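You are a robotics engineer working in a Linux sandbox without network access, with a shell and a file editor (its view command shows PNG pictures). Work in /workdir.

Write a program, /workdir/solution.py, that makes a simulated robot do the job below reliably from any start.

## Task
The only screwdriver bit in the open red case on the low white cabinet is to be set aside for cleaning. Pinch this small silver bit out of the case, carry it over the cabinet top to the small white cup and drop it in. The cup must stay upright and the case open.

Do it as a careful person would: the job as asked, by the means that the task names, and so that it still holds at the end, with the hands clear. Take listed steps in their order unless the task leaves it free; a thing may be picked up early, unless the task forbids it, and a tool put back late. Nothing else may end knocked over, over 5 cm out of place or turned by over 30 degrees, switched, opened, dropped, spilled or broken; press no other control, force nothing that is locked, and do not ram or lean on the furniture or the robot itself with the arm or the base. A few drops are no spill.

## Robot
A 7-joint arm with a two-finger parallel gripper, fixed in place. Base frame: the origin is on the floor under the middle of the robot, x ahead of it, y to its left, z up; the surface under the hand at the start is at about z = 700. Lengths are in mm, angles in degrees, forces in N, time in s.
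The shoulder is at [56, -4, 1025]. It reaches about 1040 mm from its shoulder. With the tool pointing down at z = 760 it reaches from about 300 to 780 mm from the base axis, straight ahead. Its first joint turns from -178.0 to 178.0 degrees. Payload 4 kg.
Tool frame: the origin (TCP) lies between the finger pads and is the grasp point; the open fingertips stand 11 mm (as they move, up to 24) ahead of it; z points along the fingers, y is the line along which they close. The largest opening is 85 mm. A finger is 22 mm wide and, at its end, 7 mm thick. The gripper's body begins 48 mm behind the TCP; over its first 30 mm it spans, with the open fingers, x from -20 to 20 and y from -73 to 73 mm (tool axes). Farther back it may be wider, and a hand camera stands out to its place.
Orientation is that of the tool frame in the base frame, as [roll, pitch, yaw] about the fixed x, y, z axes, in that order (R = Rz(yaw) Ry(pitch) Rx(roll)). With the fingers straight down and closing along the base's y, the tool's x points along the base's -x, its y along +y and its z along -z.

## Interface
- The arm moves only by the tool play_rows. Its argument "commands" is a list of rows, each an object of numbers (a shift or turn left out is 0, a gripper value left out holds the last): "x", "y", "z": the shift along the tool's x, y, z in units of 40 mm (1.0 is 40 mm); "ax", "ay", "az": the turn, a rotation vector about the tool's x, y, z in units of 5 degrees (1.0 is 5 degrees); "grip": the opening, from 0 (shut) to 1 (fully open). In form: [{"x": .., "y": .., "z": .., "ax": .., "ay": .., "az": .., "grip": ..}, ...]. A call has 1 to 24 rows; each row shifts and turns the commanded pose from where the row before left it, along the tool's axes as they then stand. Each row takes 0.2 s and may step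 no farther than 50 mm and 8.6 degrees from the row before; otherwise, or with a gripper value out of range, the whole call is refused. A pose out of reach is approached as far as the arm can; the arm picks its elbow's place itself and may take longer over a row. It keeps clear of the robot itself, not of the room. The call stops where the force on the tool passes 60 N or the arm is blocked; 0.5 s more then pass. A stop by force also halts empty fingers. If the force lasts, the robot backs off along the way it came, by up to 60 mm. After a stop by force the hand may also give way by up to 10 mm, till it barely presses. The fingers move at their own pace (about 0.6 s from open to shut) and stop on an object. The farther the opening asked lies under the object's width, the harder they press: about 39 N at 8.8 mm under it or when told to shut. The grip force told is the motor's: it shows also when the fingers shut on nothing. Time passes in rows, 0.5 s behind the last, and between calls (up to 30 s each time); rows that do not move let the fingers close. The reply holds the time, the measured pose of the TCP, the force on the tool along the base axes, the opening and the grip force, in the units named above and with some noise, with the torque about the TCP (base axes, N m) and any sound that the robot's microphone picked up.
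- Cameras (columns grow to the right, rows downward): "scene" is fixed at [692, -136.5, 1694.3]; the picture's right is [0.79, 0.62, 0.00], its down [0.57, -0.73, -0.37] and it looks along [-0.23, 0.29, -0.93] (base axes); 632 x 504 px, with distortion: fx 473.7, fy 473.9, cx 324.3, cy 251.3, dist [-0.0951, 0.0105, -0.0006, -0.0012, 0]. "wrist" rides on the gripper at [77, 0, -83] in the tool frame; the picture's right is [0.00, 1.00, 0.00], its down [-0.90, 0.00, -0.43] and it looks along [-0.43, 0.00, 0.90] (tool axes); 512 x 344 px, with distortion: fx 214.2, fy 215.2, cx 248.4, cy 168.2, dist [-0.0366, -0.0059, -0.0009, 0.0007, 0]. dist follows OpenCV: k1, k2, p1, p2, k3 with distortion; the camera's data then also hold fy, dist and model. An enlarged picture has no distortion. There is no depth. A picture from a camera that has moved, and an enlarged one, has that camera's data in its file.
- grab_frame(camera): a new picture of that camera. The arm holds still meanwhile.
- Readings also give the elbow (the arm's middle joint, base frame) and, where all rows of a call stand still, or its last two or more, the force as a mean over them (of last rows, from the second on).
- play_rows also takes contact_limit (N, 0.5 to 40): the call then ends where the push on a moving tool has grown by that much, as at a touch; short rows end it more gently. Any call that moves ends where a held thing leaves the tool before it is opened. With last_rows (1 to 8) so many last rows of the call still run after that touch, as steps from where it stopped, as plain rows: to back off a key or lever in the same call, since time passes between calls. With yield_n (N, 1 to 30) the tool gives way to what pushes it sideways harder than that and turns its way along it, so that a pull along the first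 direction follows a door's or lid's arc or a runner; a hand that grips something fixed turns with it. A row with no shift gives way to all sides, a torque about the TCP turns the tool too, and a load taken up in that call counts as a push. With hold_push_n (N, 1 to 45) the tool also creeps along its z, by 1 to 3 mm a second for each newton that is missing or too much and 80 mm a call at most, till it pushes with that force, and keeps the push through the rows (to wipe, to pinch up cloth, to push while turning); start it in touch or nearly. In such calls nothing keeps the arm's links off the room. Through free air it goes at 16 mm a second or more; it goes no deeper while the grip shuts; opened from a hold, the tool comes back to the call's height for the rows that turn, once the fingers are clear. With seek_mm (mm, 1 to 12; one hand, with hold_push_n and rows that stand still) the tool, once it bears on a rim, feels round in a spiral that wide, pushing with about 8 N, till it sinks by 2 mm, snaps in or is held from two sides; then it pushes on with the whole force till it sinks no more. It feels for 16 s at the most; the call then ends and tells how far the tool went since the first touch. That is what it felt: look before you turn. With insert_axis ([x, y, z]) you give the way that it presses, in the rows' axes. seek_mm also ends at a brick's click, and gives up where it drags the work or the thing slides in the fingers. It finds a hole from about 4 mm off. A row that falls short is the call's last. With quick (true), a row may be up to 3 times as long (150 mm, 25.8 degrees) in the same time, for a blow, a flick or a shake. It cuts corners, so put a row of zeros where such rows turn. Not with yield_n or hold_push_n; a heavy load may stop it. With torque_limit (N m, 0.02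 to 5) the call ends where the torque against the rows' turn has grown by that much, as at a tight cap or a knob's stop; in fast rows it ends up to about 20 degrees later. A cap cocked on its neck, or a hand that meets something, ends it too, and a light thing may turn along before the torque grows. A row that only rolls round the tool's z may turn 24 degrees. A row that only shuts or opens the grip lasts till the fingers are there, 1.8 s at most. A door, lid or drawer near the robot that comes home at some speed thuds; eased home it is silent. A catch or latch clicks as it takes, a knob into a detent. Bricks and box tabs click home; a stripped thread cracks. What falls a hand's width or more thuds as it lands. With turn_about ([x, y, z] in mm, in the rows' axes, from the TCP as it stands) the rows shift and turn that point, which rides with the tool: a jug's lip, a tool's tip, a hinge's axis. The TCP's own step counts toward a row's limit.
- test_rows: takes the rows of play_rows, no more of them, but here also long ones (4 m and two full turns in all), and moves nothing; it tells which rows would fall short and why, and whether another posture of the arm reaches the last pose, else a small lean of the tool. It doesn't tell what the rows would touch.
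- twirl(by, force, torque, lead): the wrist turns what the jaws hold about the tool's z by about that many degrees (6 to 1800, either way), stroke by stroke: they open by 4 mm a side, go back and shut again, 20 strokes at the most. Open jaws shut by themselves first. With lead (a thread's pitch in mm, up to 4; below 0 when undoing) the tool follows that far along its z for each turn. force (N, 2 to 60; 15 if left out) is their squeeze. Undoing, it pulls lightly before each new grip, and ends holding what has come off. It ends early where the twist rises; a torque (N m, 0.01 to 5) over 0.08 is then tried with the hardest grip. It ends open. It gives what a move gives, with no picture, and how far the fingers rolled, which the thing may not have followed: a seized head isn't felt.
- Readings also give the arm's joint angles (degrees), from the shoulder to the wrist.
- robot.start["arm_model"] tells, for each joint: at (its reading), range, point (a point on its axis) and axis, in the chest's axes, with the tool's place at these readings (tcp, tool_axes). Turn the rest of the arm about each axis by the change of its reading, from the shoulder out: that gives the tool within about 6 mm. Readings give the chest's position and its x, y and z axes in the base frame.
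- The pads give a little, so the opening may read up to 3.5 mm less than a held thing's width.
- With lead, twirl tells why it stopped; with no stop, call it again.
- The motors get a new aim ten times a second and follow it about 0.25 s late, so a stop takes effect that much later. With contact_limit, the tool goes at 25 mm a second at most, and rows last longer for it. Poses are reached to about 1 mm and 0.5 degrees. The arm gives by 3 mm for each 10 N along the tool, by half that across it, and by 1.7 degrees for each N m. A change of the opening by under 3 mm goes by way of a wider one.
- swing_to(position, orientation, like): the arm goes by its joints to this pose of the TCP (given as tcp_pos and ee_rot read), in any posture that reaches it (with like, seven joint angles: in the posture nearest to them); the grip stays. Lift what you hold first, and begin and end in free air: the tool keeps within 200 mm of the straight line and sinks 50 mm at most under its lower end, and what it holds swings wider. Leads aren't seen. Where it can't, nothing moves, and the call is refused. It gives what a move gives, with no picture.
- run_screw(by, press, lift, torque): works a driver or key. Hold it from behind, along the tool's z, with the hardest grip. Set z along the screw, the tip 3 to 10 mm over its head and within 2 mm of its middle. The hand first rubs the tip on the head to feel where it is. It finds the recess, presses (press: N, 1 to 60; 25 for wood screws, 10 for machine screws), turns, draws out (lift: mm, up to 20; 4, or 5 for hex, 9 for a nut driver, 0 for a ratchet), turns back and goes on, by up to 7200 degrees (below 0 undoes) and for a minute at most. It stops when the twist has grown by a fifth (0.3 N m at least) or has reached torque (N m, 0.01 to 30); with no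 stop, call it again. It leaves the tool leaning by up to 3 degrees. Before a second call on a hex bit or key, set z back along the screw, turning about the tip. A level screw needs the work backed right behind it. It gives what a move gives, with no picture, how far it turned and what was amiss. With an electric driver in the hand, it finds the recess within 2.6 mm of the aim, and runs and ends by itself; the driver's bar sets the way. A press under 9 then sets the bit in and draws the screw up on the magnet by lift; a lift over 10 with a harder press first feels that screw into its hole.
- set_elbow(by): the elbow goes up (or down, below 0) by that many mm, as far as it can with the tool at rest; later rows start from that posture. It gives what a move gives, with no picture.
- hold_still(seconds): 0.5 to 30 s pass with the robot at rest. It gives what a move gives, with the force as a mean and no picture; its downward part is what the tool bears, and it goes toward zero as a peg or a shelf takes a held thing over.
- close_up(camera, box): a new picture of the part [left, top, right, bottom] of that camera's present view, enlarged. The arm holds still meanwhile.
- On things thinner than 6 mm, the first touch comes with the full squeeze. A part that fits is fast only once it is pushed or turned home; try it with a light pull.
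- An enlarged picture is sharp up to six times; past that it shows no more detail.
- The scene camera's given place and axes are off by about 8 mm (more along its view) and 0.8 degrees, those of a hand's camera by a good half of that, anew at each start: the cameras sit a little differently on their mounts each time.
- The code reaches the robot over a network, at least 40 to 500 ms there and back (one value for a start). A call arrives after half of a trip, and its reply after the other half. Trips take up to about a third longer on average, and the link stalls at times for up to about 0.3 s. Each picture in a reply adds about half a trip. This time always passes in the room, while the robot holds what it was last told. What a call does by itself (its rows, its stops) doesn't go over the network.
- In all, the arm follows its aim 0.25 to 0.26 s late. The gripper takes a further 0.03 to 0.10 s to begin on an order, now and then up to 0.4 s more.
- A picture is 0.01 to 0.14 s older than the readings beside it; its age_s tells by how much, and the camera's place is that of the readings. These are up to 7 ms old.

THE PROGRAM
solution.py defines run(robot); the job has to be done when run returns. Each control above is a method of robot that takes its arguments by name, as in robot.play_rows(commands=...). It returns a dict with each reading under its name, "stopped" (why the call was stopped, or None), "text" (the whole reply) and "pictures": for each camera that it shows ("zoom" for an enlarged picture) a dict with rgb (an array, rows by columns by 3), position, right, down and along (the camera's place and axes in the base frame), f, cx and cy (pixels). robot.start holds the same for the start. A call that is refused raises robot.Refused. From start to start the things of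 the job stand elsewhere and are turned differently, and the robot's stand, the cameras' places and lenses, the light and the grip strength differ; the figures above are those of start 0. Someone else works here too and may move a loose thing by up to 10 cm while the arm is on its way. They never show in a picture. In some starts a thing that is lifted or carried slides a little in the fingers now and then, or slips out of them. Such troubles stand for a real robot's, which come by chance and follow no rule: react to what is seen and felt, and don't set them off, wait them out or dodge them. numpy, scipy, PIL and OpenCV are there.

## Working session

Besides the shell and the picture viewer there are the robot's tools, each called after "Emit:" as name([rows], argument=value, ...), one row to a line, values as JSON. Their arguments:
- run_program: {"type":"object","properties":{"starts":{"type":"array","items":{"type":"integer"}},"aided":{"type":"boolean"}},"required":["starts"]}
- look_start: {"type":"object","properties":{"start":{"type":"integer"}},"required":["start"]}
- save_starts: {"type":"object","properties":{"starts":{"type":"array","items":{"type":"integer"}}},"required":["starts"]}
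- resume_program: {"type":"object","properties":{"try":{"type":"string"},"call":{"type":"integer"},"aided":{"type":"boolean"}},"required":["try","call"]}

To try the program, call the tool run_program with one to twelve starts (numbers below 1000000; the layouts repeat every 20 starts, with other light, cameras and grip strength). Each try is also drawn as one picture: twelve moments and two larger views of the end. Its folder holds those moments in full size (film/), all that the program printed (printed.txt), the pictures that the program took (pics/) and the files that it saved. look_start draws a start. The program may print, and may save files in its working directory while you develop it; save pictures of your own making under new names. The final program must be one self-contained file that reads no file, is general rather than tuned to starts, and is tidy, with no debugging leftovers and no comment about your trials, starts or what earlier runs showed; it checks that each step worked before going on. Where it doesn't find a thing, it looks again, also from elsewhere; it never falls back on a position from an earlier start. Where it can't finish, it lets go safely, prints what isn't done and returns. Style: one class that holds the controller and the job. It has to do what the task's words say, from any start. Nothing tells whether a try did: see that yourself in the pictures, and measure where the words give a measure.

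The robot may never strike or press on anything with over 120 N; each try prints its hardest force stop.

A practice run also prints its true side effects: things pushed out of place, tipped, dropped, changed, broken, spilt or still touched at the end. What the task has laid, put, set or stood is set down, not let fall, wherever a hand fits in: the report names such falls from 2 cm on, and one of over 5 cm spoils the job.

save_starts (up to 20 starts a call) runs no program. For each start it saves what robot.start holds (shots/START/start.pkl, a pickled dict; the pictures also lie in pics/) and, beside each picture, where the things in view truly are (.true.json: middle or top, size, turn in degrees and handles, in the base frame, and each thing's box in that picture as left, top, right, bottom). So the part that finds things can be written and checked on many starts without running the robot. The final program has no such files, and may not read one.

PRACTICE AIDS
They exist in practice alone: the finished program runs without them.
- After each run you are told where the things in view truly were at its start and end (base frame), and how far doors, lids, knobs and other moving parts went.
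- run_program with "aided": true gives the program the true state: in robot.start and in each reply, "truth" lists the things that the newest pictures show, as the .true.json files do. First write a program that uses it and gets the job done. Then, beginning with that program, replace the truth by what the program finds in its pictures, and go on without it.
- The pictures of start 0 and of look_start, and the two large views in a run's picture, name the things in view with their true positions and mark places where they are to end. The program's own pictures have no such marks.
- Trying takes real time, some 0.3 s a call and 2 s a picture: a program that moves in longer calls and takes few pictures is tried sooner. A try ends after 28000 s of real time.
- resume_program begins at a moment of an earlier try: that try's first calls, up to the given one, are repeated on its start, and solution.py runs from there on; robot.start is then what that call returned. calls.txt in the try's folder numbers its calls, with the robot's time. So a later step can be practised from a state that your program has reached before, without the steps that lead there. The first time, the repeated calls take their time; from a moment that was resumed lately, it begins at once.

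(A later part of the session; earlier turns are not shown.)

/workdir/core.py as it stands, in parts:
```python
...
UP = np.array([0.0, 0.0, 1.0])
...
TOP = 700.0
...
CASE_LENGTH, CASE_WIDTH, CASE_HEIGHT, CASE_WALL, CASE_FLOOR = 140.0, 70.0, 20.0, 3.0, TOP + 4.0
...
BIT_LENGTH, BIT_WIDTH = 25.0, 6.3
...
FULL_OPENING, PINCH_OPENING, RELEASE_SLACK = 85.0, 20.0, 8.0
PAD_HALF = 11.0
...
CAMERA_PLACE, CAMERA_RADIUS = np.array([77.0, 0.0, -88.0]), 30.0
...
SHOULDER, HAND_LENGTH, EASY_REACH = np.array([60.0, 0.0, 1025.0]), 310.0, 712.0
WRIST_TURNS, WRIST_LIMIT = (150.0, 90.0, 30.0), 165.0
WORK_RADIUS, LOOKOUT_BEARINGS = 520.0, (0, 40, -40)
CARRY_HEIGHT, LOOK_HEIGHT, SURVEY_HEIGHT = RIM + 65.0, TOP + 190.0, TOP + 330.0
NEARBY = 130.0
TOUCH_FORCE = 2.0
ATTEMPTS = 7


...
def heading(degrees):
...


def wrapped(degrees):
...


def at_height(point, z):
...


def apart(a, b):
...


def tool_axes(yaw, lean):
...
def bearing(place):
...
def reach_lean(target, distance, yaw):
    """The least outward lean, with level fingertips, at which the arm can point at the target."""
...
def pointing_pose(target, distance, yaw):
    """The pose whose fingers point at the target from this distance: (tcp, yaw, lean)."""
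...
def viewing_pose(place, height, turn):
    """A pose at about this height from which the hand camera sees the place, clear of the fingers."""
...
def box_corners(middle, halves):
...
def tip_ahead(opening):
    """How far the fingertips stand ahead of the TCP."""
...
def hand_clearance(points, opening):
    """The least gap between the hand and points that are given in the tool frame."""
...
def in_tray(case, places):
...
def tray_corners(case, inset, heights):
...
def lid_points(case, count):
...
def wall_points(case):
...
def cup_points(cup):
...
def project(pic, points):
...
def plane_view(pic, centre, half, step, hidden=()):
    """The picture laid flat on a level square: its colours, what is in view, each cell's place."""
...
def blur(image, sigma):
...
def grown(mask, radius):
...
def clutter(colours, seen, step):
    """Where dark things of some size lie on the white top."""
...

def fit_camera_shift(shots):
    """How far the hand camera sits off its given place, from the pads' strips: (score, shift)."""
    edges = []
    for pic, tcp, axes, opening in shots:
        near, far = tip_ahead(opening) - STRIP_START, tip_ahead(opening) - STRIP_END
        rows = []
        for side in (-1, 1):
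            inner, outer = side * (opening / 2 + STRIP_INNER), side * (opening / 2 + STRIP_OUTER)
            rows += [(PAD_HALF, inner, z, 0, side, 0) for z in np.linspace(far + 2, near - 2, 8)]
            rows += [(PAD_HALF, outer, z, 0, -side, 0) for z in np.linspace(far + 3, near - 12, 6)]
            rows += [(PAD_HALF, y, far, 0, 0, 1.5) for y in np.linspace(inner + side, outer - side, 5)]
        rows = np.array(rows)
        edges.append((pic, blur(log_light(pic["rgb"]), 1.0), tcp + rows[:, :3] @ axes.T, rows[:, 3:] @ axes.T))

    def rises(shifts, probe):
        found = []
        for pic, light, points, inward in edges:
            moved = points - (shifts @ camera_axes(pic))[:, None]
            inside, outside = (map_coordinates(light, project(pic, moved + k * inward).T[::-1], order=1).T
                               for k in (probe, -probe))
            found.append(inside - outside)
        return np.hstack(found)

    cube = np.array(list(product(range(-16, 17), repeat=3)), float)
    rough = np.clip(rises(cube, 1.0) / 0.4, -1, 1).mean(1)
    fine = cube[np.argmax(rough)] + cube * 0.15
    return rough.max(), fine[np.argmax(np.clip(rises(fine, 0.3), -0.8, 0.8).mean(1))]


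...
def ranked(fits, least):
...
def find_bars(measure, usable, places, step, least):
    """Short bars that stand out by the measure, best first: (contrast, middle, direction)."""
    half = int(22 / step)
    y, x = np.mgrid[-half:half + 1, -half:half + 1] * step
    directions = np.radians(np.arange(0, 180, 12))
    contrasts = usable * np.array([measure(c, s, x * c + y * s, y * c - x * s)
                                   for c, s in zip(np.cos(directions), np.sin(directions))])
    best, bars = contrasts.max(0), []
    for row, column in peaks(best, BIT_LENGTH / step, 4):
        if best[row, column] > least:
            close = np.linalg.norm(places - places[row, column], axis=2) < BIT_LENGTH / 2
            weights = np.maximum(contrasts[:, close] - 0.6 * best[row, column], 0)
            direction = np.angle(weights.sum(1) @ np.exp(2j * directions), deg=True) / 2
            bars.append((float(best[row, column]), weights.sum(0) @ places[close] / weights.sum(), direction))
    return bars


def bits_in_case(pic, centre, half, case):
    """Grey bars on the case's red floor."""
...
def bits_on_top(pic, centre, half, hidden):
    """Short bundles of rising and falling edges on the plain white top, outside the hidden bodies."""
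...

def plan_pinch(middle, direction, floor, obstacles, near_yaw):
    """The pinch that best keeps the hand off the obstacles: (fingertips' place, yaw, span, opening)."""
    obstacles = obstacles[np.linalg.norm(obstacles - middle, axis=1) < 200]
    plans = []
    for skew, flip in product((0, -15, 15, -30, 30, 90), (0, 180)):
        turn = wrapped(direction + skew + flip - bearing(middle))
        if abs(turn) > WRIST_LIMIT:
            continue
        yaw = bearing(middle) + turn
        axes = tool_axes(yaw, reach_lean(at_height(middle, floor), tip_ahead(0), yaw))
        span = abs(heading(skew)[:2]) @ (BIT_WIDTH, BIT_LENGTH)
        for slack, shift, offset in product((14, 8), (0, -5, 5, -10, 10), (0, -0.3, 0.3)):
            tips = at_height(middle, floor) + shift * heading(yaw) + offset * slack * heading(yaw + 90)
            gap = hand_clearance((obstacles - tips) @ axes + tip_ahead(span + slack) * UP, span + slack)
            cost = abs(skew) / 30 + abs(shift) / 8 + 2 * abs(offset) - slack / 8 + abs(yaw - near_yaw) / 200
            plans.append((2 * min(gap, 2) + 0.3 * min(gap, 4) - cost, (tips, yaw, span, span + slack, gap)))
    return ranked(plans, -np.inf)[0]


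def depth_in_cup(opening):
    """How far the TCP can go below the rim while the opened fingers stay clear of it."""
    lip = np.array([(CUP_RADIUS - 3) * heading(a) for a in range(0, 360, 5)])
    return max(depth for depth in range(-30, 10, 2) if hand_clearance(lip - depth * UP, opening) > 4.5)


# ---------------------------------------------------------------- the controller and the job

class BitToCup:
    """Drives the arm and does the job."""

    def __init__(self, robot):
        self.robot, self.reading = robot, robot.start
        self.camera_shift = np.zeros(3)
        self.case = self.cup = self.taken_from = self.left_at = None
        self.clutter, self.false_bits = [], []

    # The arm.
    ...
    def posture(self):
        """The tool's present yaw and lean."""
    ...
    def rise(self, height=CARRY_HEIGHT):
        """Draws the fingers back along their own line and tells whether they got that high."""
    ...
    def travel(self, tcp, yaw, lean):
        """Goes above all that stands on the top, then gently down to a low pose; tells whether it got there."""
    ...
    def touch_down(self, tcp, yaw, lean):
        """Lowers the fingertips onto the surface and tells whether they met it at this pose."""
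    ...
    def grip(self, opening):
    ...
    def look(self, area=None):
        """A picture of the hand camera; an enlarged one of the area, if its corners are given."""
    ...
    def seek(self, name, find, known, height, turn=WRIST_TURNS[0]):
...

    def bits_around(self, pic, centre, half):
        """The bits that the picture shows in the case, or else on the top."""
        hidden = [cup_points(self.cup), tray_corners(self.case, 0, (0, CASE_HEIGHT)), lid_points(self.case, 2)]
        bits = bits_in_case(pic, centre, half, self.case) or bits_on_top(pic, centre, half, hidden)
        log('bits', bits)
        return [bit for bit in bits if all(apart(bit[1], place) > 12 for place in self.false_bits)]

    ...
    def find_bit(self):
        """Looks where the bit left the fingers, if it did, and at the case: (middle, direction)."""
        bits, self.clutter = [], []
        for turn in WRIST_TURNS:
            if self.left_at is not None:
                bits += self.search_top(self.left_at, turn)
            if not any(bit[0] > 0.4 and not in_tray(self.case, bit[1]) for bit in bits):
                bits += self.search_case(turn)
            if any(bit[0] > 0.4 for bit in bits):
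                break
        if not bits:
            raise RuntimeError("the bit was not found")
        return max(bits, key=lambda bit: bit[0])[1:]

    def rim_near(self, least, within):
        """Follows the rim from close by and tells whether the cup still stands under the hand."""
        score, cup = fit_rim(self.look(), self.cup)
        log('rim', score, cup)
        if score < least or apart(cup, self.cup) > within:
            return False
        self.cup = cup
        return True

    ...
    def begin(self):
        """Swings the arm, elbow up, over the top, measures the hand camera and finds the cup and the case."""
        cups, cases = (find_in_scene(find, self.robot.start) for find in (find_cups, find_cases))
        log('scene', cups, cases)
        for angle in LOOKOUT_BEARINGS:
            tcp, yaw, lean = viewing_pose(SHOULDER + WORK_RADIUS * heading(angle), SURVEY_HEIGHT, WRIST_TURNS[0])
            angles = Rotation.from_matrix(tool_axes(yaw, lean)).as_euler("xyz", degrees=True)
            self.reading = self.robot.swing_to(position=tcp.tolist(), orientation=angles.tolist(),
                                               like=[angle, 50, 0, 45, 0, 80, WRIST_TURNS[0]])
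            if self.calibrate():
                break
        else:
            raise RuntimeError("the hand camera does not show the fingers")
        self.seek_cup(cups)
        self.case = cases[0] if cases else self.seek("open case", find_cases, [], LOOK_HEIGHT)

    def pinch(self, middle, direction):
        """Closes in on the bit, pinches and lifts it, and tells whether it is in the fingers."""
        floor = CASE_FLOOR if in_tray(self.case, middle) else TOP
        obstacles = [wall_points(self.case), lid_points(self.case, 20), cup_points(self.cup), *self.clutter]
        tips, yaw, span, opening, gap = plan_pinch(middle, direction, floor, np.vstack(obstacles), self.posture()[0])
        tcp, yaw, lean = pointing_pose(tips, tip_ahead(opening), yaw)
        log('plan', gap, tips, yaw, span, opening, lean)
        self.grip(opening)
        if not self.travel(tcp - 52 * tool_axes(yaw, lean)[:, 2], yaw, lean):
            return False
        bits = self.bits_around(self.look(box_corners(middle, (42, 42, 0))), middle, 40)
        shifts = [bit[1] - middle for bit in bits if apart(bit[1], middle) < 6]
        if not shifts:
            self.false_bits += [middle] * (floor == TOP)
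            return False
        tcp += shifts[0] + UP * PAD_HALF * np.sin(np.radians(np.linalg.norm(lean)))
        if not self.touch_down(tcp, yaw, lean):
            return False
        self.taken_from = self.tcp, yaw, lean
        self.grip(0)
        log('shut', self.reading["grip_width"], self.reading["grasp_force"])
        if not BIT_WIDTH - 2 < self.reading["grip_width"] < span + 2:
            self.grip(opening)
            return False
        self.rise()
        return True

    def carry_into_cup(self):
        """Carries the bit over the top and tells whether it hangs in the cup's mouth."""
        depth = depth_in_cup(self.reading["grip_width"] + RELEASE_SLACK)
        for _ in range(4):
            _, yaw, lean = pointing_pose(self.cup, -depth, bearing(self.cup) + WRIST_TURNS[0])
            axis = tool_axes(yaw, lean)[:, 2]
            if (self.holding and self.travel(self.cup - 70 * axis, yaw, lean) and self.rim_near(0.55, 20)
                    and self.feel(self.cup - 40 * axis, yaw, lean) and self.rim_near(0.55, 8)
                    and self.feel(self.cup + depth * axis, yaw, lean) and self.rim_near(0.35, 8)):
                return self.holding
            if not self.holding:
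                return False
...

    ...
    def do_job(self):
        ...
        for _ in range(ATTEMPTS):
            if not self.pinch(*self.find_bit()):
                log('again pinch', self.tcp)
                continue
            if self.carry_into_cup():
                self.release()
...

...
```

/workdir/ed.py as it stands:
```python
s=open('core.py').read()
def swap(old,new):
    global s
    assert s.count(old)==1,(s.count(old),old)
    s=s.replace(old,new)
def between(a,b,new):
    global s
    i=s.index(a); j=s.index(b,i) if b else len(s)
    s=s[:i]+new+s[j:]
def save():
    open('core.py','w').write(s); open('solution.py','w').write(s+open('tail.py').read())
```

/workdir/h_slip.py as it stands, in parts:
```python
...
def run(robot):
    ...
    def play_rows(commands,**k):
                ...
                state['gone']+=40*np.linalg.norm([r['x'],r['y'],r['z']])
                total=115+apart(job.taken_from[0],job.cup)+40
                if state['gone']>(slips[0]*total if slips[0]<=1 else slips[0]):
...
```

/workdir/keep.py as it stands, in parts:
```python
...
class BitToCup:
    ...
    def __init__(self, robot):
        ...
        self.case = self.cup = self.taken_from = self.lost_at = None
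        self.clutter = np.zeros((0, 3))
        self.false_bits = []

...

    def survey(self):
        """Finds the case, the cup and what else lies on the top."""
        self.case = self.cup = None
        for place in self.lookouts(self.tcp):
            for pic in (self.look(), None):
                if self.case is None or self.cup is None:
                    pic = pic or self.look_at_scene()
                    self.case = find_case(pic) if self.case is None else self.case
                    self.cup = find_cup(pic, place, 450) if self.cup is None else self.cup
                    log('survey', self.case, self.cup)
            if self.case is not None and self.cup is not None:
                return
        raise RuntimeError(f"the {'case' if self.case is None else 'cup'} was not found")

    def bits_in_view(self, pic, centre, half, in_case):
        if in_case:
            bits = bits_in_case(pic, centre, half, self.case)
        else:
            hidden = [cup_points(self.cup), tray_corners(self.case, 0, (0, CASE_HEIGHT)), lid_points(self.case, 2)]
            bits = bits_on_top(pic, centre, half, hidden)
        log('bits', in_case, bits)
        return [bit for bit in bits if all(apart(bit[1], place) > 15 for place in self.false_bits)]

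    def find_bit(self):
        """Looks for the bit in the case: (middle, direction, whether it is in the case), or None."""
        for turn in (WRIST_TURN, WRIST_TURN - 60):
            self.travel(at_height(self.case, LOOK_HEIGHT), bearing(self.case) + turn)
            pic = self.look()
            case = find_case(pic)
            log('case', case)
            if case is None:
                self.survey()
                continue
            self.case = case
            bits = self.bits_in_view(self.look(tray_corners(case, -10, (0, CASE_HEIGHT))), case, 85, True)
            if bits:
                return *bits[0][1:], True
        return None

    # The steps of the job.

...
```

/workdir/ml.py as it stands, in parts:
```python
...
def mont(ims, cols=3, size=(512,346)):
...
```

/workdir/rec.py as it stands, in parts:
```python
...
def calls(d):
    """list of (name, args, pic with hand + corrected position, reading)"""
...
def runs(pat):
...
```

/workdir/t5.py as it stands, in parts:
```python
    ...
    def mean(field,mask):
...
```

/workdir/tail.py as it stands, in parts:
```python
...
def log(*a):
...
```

View /workdir/v/a.png

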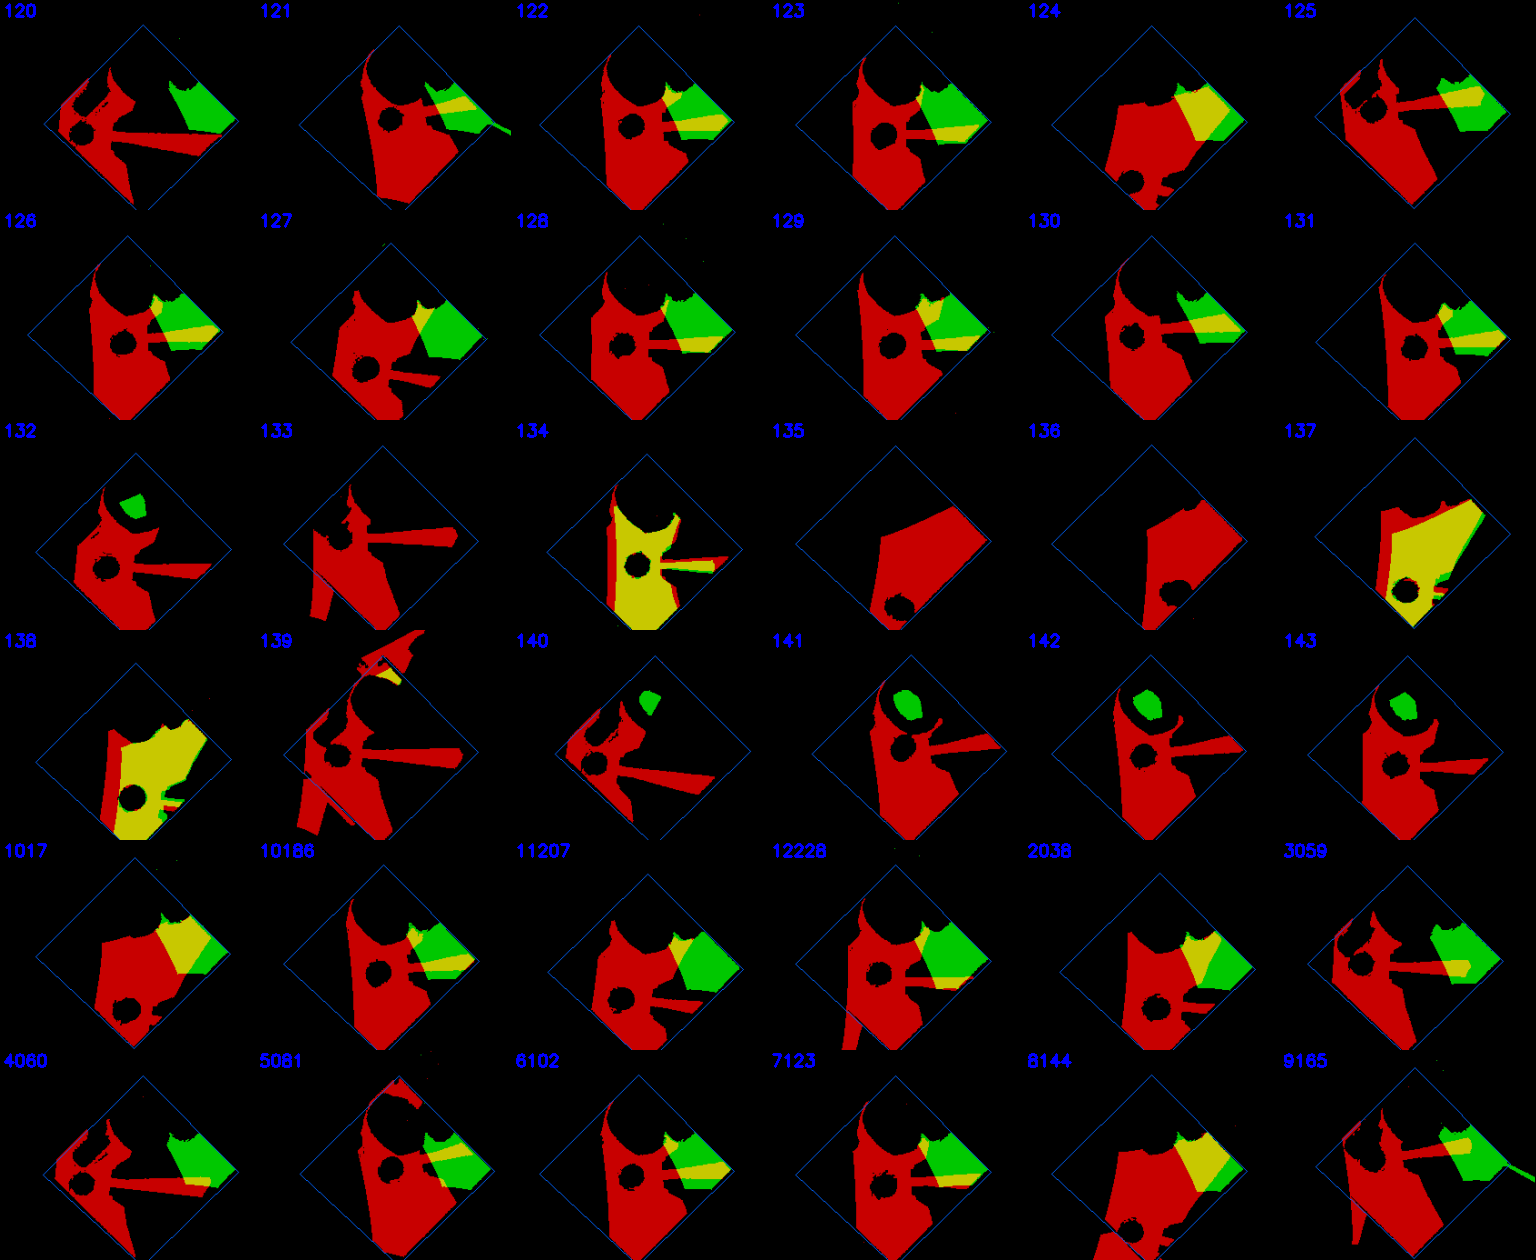

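```bash
cd /workdir && cat > t14.py <<'E'
from rec import *
R={**runs('runs/007_*'),**runs('runs/008_*'),**runs('runs/010_*'),**runs('runs/009_*')}
ims=[]
for n in (133,139,8144):
    C=[c for c in calls(R[n]) if c['cam']=='wrist' and c['i']>0]
    ims.append((n,C[0]['pic']['rgb']))
for n,p in ((154,(649,270,703)),(152,(518,289,703))):
    C=[c for c in calls(R[n]) if c['cam']!='scene' and c['i']>21]
    k=0
    for c in C:
        px=project(c['pic'],np.array(p,float)); h,w=c['pic']['rgb'].shape[:2]
        if 0<px[0]<w and 0<px[1]<h and apart(c['rd']['tcp_pos'],p)<130:
            im=c['pic']['rgb'].copy(); cv2.circle(im,tuple(int(v) for v in px),int(w/16),(255,0,255),1)
            ims.append((f"{n} {c['i']}",im)); k+=1
print([i[0] for i in ims])
sel=ims[:3]+[i for i in ims[3:] if i[0].startswith('154')][5:17]+[i for i in ims[3:] if i[0].startswith('152')][5:11]
cv2.imwrite('v/a.png',mont(sel,3,(512,346))[:346*4]); cv2.imwrite('v/b.png',mont(sel,3,(512,346))[346*4:])
E
python3 t14.py
```

```text
[133, 139, 8144, '154 23', '154 24', '154 26', '154 27', '154 29', '154 30', '154 32', '154 34', '154 47', '154 54', '154 66', '154 73', '154 85', '154 92', '154 99', '154 103', '154 106', '154 118', '154 125', '154 132', '152 23', '152 24', '152 26', '152 27', '152 29', '152 30', '152 32', '152 34', '152 47', '152 54', '152 61', '152 74', '152 86', '152 93', '152 100', '152 112', '152 119', '152 126', '152 139', '152 146', '152 153']
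```

View /workdir/v/a.png

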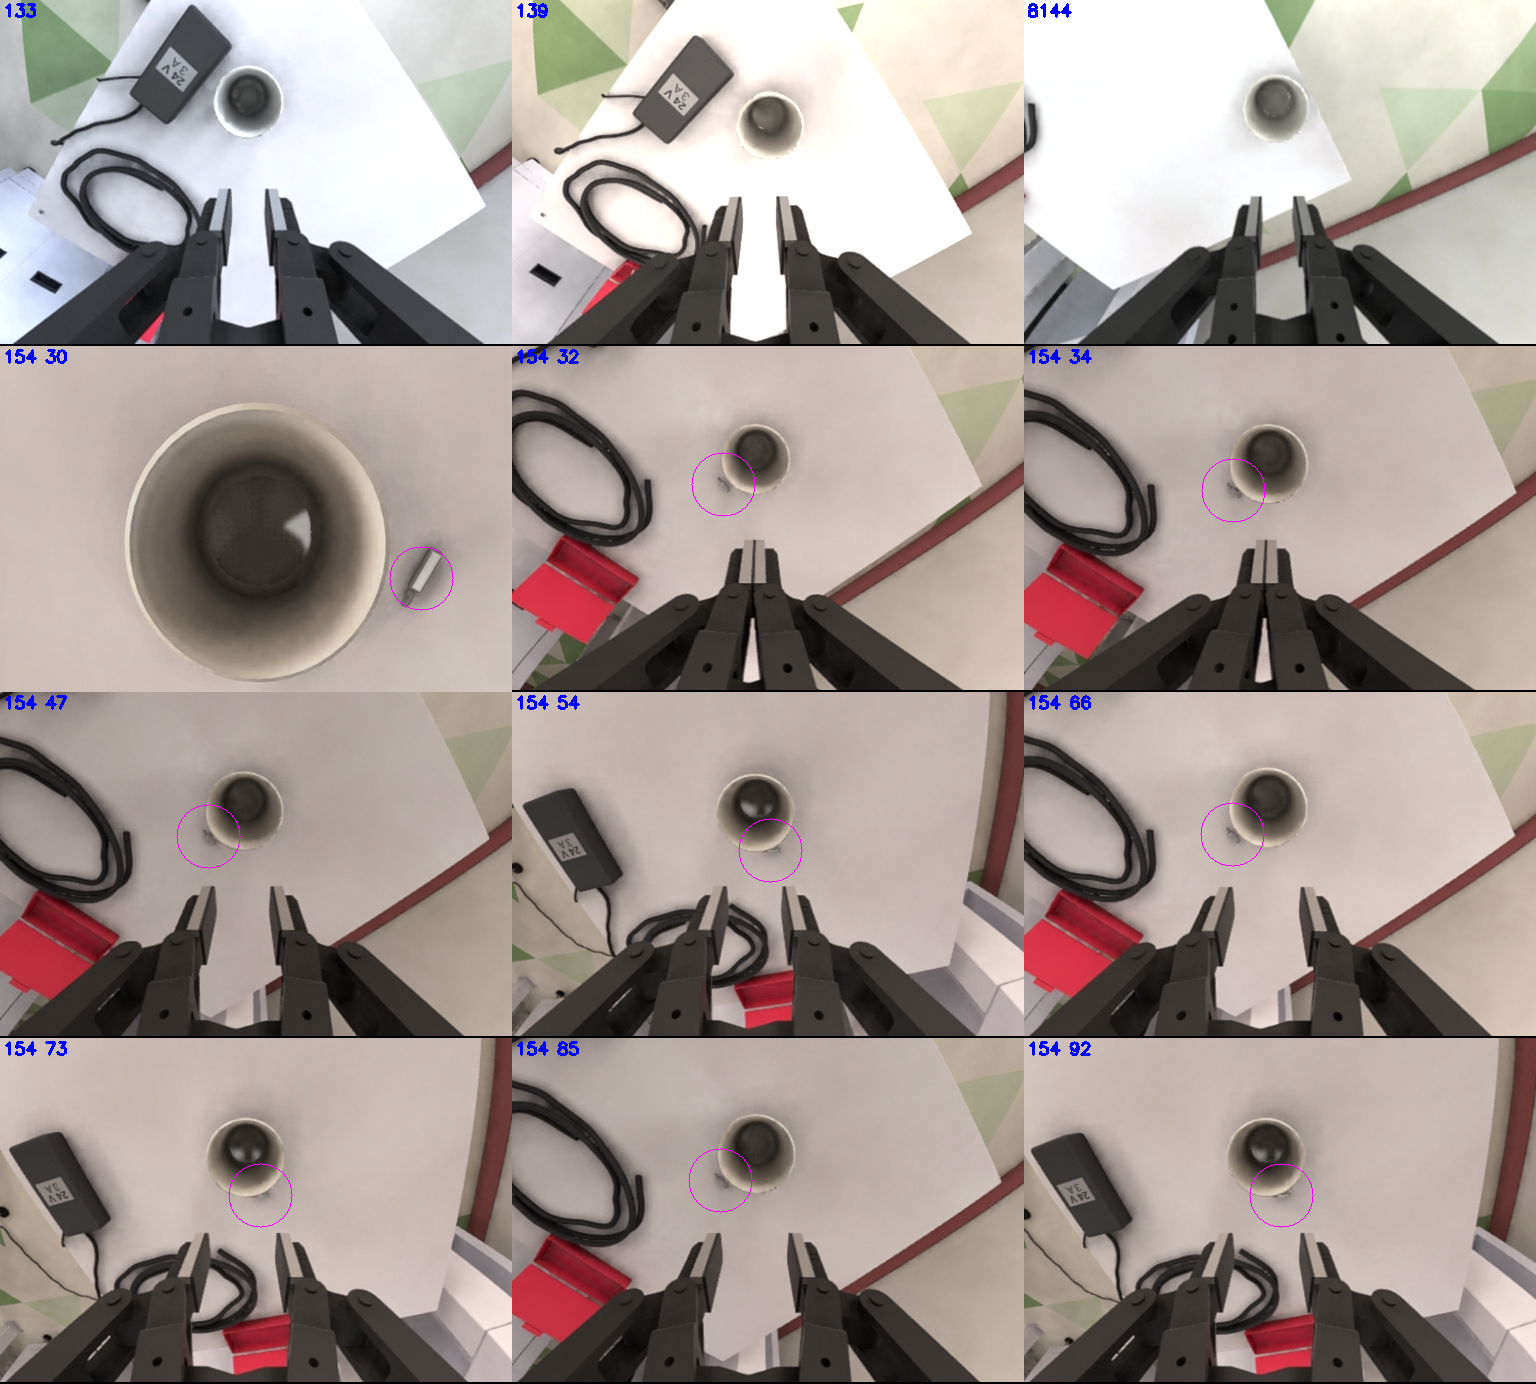

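View /workdir/v/b.png

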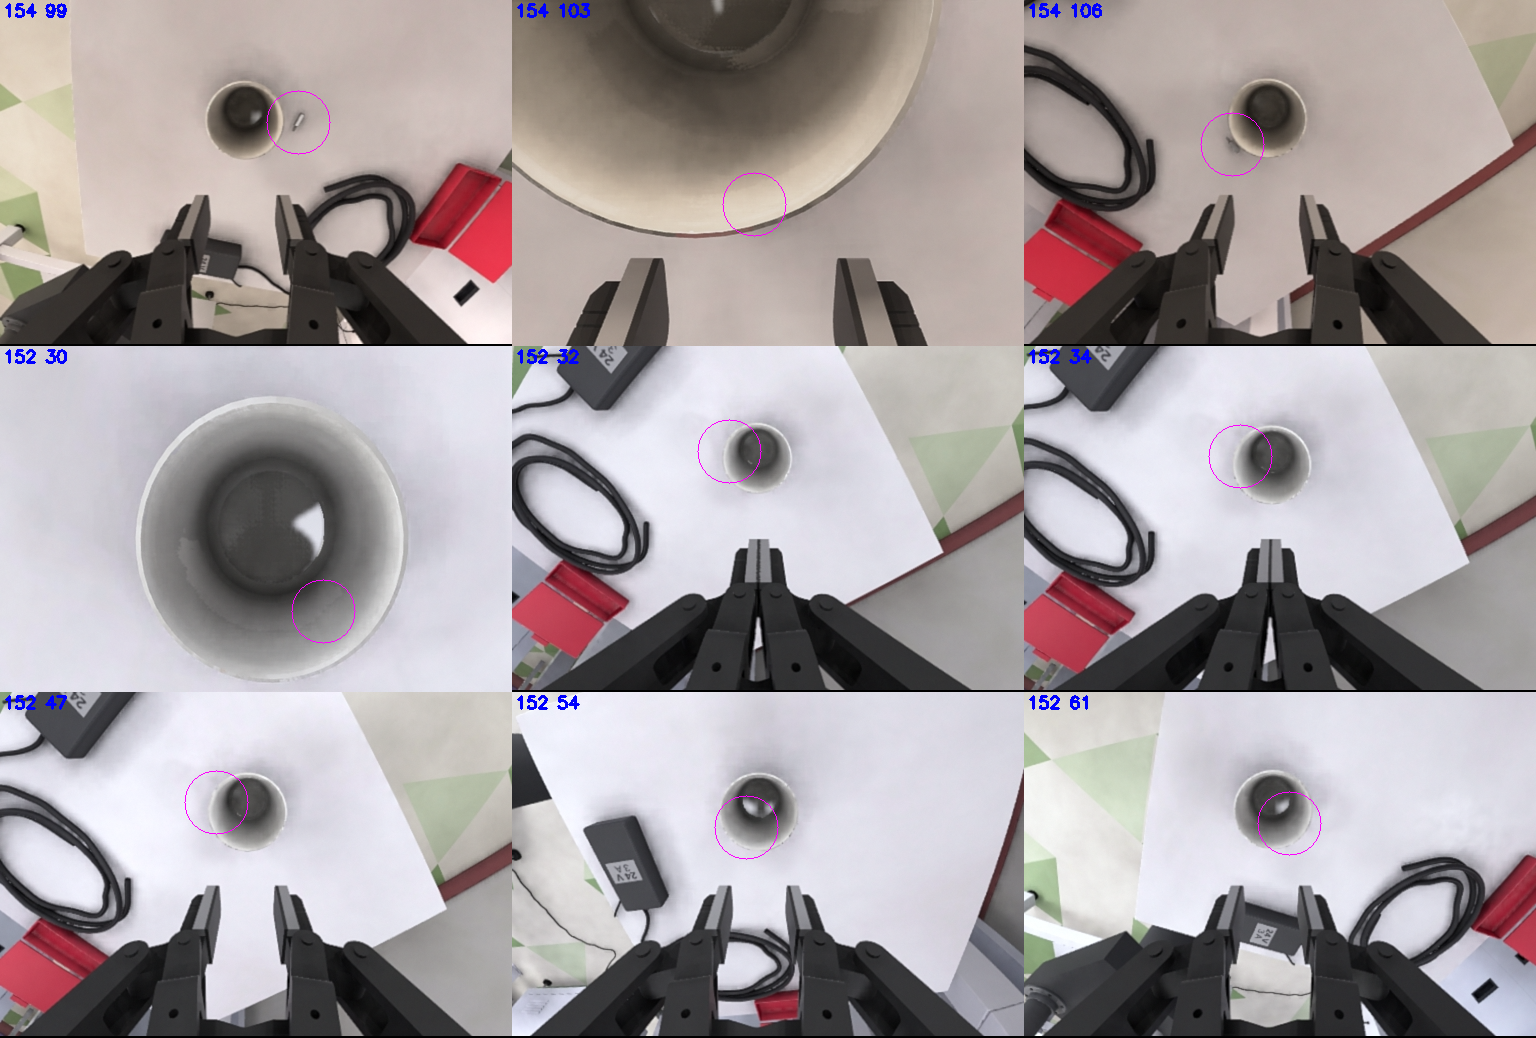

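```bash
cd /workdir && cat > e1.py <<'E'
from ed import *
swap('''NEARBY = 130.0
TOUCH_FORCE = 2.0
ATTEMPTS = 7
''','''HOVER, NEARBY, MAP_STEP = 52.0, 130.0, 2.0
TOUCH_FORCE = 2.0
ATTEMPTS = 5
''')
swap('''WORK_RADIUS, LOOKOUT_BEARINGS = 520.0, (0, 40, -40)
''','''WORK_RADIUS, LOOKOUT_BEARINGS = 520.0, (0, 40, -40)
SEARCH_VIEWS = (  # wrist turn, offset from the place that is searched
    (150.0, (0, 0, 0)), (90.0, (90, 0, 0)), (30.0, (0, -90, 0)), (90.0, (-90, 0, 0)), (150.0, (0, 90, 0)))
''')
swap('''def fit_camera_shift(shots):''','''def map_top(pic, centre):
    """The plain, bright surface around the centre: (which cells are bare, each cell's place)."""
    colours, seen, places = plane_view(pic, at_height(centre, TOP), 400, MAP_STEP)
    close = seen & (np.linalg.norm(places - at_height(centre, TOP), axis=2) < 200)
    light = blur(np.log(colours + 10), 1.2)
    even = np.hypot(*np.gradient(light, axis=(0, 1))).max(2) < 0.012
    bright = light.mean(2) > np.percentile(light[close], 80) - 0.45
    _, labels = cv2.connectedComponents((~grown(~(seen & even & bright), 1.5)).astype(np.uint8), connectivity=4)
    return labels == 1 + np.bincount(labels[close], minlength=2)[1:].argmax(), places


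def fit_camera_shift(shots):''')
between('def plan_pinch(','def depth_in_cup','''def plan_pinch(middle, direction, floor, obstacles, near_yaw):
    """The pinch that best keeps the hand off the obstacles and the bit in sight: (fingertips' place, yaw, opening)."""
    obstacles = obstacles[np.linalg.norm(obstacles - middle, axis=1) < 200]
    plans = []
    for skew, flip in product((0, -15, 15, -30, 30, 90), (0, 180)):
        turn = wrapped(direction + skew + flip - bearing(middle))
        if abs(turn) > WRIST_LIMIT:
            continue
        yaw = bearing(middle) + turn
        axes = tool_axes(yaw, reach_lean(at_height(middle, floor), tip_ahead(0), yaw))
        sight = np.linspace(middle, middle + axes @ (CAMERA_PLACE + (HOVER + tip_ahead(0)) * -UP), 40)[3:]
        hidden = np.linalg.norm(obstacles[:, None] - sight, axis=2).min(initial=99.0) < 10
        span = abs(heading(skew)[:2]) @ (BIT_WIDTH, BIT_LENGTH)
        for slack, shift, offset in product((14, 8), (0, -5, 5, -10, 10), (0, -0.3, 0.3)):
            tips = at_height(middle, floor) + shift * heading(yaw) + offset * slack * heading(yaw + 90)
            gap = hand_clearance((obstacles - tips) @ axes + tip_ahead(span + slack) * UP, span + slack)
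            cost = abs(skew) / 30 + abs(shift) / 8 + 2 * abs(offset) - slack / 8 + abs(yaw - near_yaw) / 200
            plans.append((2 * min(gap, 2) + 0.3 * min(gap, 4) - cost - 8 * hidden, (tips, yaw, span + slack, gap, hidden)))
    return ranked(plans, -np.inf)[0]


def plan_waypoint(bare, places, start, goal):
    """A place to pass on the way, so that the way leads over the bare top and not over clutter or an edge."""
    room = cv2.distanceTransform(bare.astype(np.uint8), cv2.DIST_L2, 5) * MAP_STEP
    toll = 0.25 + np.clip(1 - room / 80, 0, 1)

    def cost(a, b):
        cells = (np.linspace(a[:2], b[:2], 50) - places[0, 0, :2]) / MAP_STEP
        return apart(a, b) * map_coordinates(toll, cells.T[::-1], order=0, cval=1.25).mean()

    choices = [place for place in places[::10, ::10][room[::10, ::10] > 40] if 300 < apart(place, SHOULDER) < 800]
    return min([start, *choices], key=lambda place: cost(start, place) + cost(place, goal))


''')
swap('''        self.case = self.cup = self.taken_from = self.left_at = None
        self.clutter, self.false_bits = [], []
''','''        self.case = self.cup = self.top = self.taken_from = self.left_at = None
        self.clutter = []
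''')
between('    def bits_around(','    def rim_near(','''    def survey(self):
        """Maps the top between the case and the cup."""
        middle = (self.case + self.cup) / 2
        self.travel(*viewing_pose(middle, SURVEY_HEIGHT, WRIST_TURNS[0]))
        self.top = map_top(self.look(), middle)

    def over_top(self, place):
        bare, places = self.top
        known = np.vstack([places[bare], cup_points(self.cup), tray_corners(self.case, 0, [0])])
        return cv2.pointPolygonTest(cv2.convexHull(known[:, :2].astype(np.float32)), tuple(place[:2]), False) > 0

    def bits_around(self, centre, half):
        """The bits that an enlarged picture shows in the case, or else on the top."""
        pic = self.look(box_corners(at_height(centre, TOP + 5), (half, half, 0)))
        hidden = [cup_points(self.cup), tray_corners(self.case, 0, (0, CASE_HEIGHT)), lid_points(self.case, 2)]
        bits = bits_in_case(pic, centre, half, self.case) or bits_on_top(pic, centre, half, hidden)
        log('bits', bits, [self.over_top(bit[0]) for bit in bits])
        return [bit for bit in bits if self.over_top(bit[0])]

    def search_top(self, place, turn):
        self.travel(*viewing_pose(place, LOOK_HEIGHT, turn))
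        colours, seen, places = plane_view(self.look(), at_height(place, TOP + 8), NEARBY + 30, MAP_STEP)
        self.clutter = places[clutter(colours, seen, MAP_STEP)] + 5 * UP
        return self.bits_around(place, NEARBY)

    def search_case(self, turn):
        expected, self.case = self.case, self.seek("open case", find_cases, [self.case], LOOK_HEIGHT, turn)
        if apart(self.case, expected) > 40 or self.tcp[2] > LOOK_HEIGHT + 30:
            self.travel(*viewing_pose(self.case, LOOK_HEIGHT, turn))
        bits = bits_in_case(self.look(tray_corners(self.case, -10, (0, CASE_HEIGHT))), self.case, 85, self.case)
        log('bits in case', bits)
        return bits

    def sightings(self):
        """What looks like the bit, from one view after another: where it left the fingers, in the case, beside it."""
        for turn, offset in SEARCH_VIEWS:
            if self.left_at is not None:
                yield from self.search_top(self.left_at + offset, turn)
            yield from self.search_case(turn)[:1] or self.search_top(self.case + offset, turn)

''')
swap('''bars.append((float(best[row, column]), weights.sum(0) @ places[close] / weights.sum(), direction))''',
     '''bars.append((weights.sum(0) @ places[close] / weights.sum(), direction)); log('  bar', best[row, column], bars[-1])''')
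swap('"""Short bars that stand out by the measure, best first: (contrast, middle, direction)."""','"""Short bars that stand out by the measure, best first: (middle, direction)."""')
swap('self.clutter = []','self.clutter = np.zeros((0, 3))')
swap('''        self.case = cases[0] if cases else self.seek("open case", find_cases, [], LOOK_HEIGHT)
''','''        self.case = cases[0] if cases else self.seek("open case", find_cases, [], LOOK_HEIGHT)
        self.survey()
''')
between('    def pinch(','            _, yaw, lean = pointing_pose(self.cup, -depth','''    def pinch(self, middle, direction):
        """Closes in on the bit, pinches and lifts it, and tells whether it was in the fingers."""
        floor = CASE_FLOOR if in_tray(self.case, middle) else TOP
        obstacles = np.vstack([wall_points(self.case), lid_points(self.case, 20), cup_points(self.cup), self.clutter])
        tips, yaw, opening, gap, hidden = plan_pinch(middle, direction, floor, obstacles, self.posture()[0])
        tcp, yaw, lean = pointing_pose(tips, tip_ahead(opening), yaw)
        log('plan', gap, hidden, tips, yaw, opening, lean)
        self.grip(opening)
        if not self.travel(tcp - HOVER * tool_axes(yaw, lean)[:, 2], yaw, lean):
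            return False
        shifts = [place - middle for place, _ in self.bits_around(middle, 42) if apart(place, middle) < 6]
        if not shifts:
            log('again no shift', middle)
            return False
        tcp += shifts[0] + UP * PAD_HALF * np.sin(np.radians(np.linalg.norm(lean)))
        if not self.touch_down(tcp, yaw, lean):
            log('again touch', self.tcp)
            return False
        self.taken_from = self.tcp, yaw, lean
        self.grip(0)
        log('shut', self.reading["grip_width"], self.reading["grasp_force"])
        if not any(0.7 * size < self.reading["grip_width"] < size + 2 for size in (BIT_WIDTH, BIT_LENGTH)):
            log('again width', self.reading["grip_width"])
            self.grip(opening)
            return False
        self.rise()
        return True

    def carry_into_cup(self):
        """Carries the bit over the top and tells whether it hangs in the cup's mouth."""
        depth = depth_in_cup(self.reading["grip_width"] + RELEASE_SLACK)
        waypoint = at_height(plan_waypoint(*self.top, self.tcp, self.cup), CARRY_HEIGHT)
        log('waypoint', waypoint)
        if self.holding:
            self.travel(*pointing_pose(waypoint, 0, bearing(waypoint) + WRIST_TURNS[0]))
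        for _ in range(4):
''')
swap('tcp - 52 * tool','tcp - HOVER * tool')
swap('''            if not self.pinch(*self.find_bit()):
                log('again pinch', self.tcp)
                continue
''','''            if not any(self.pinch(*bit) for bit in self.sightings()):
                raise RuntimeError("no bit was found that the fingers could reach")
''')
save()
E
python3 e1.py && python3 -c "import solution" && (cat core.py tail.py h_slip.py; echo "SLIPS=lambda rng:[rng.uniform(0.02,1.0)]") > solution.py && sed -i 's/total=115+apart(job.taken_from\[0\],job.cup)+40/total=115+apart(job.taken_from[0],job.cup)+140/' h_slip.py solution.py
```

```text
(no output)
```

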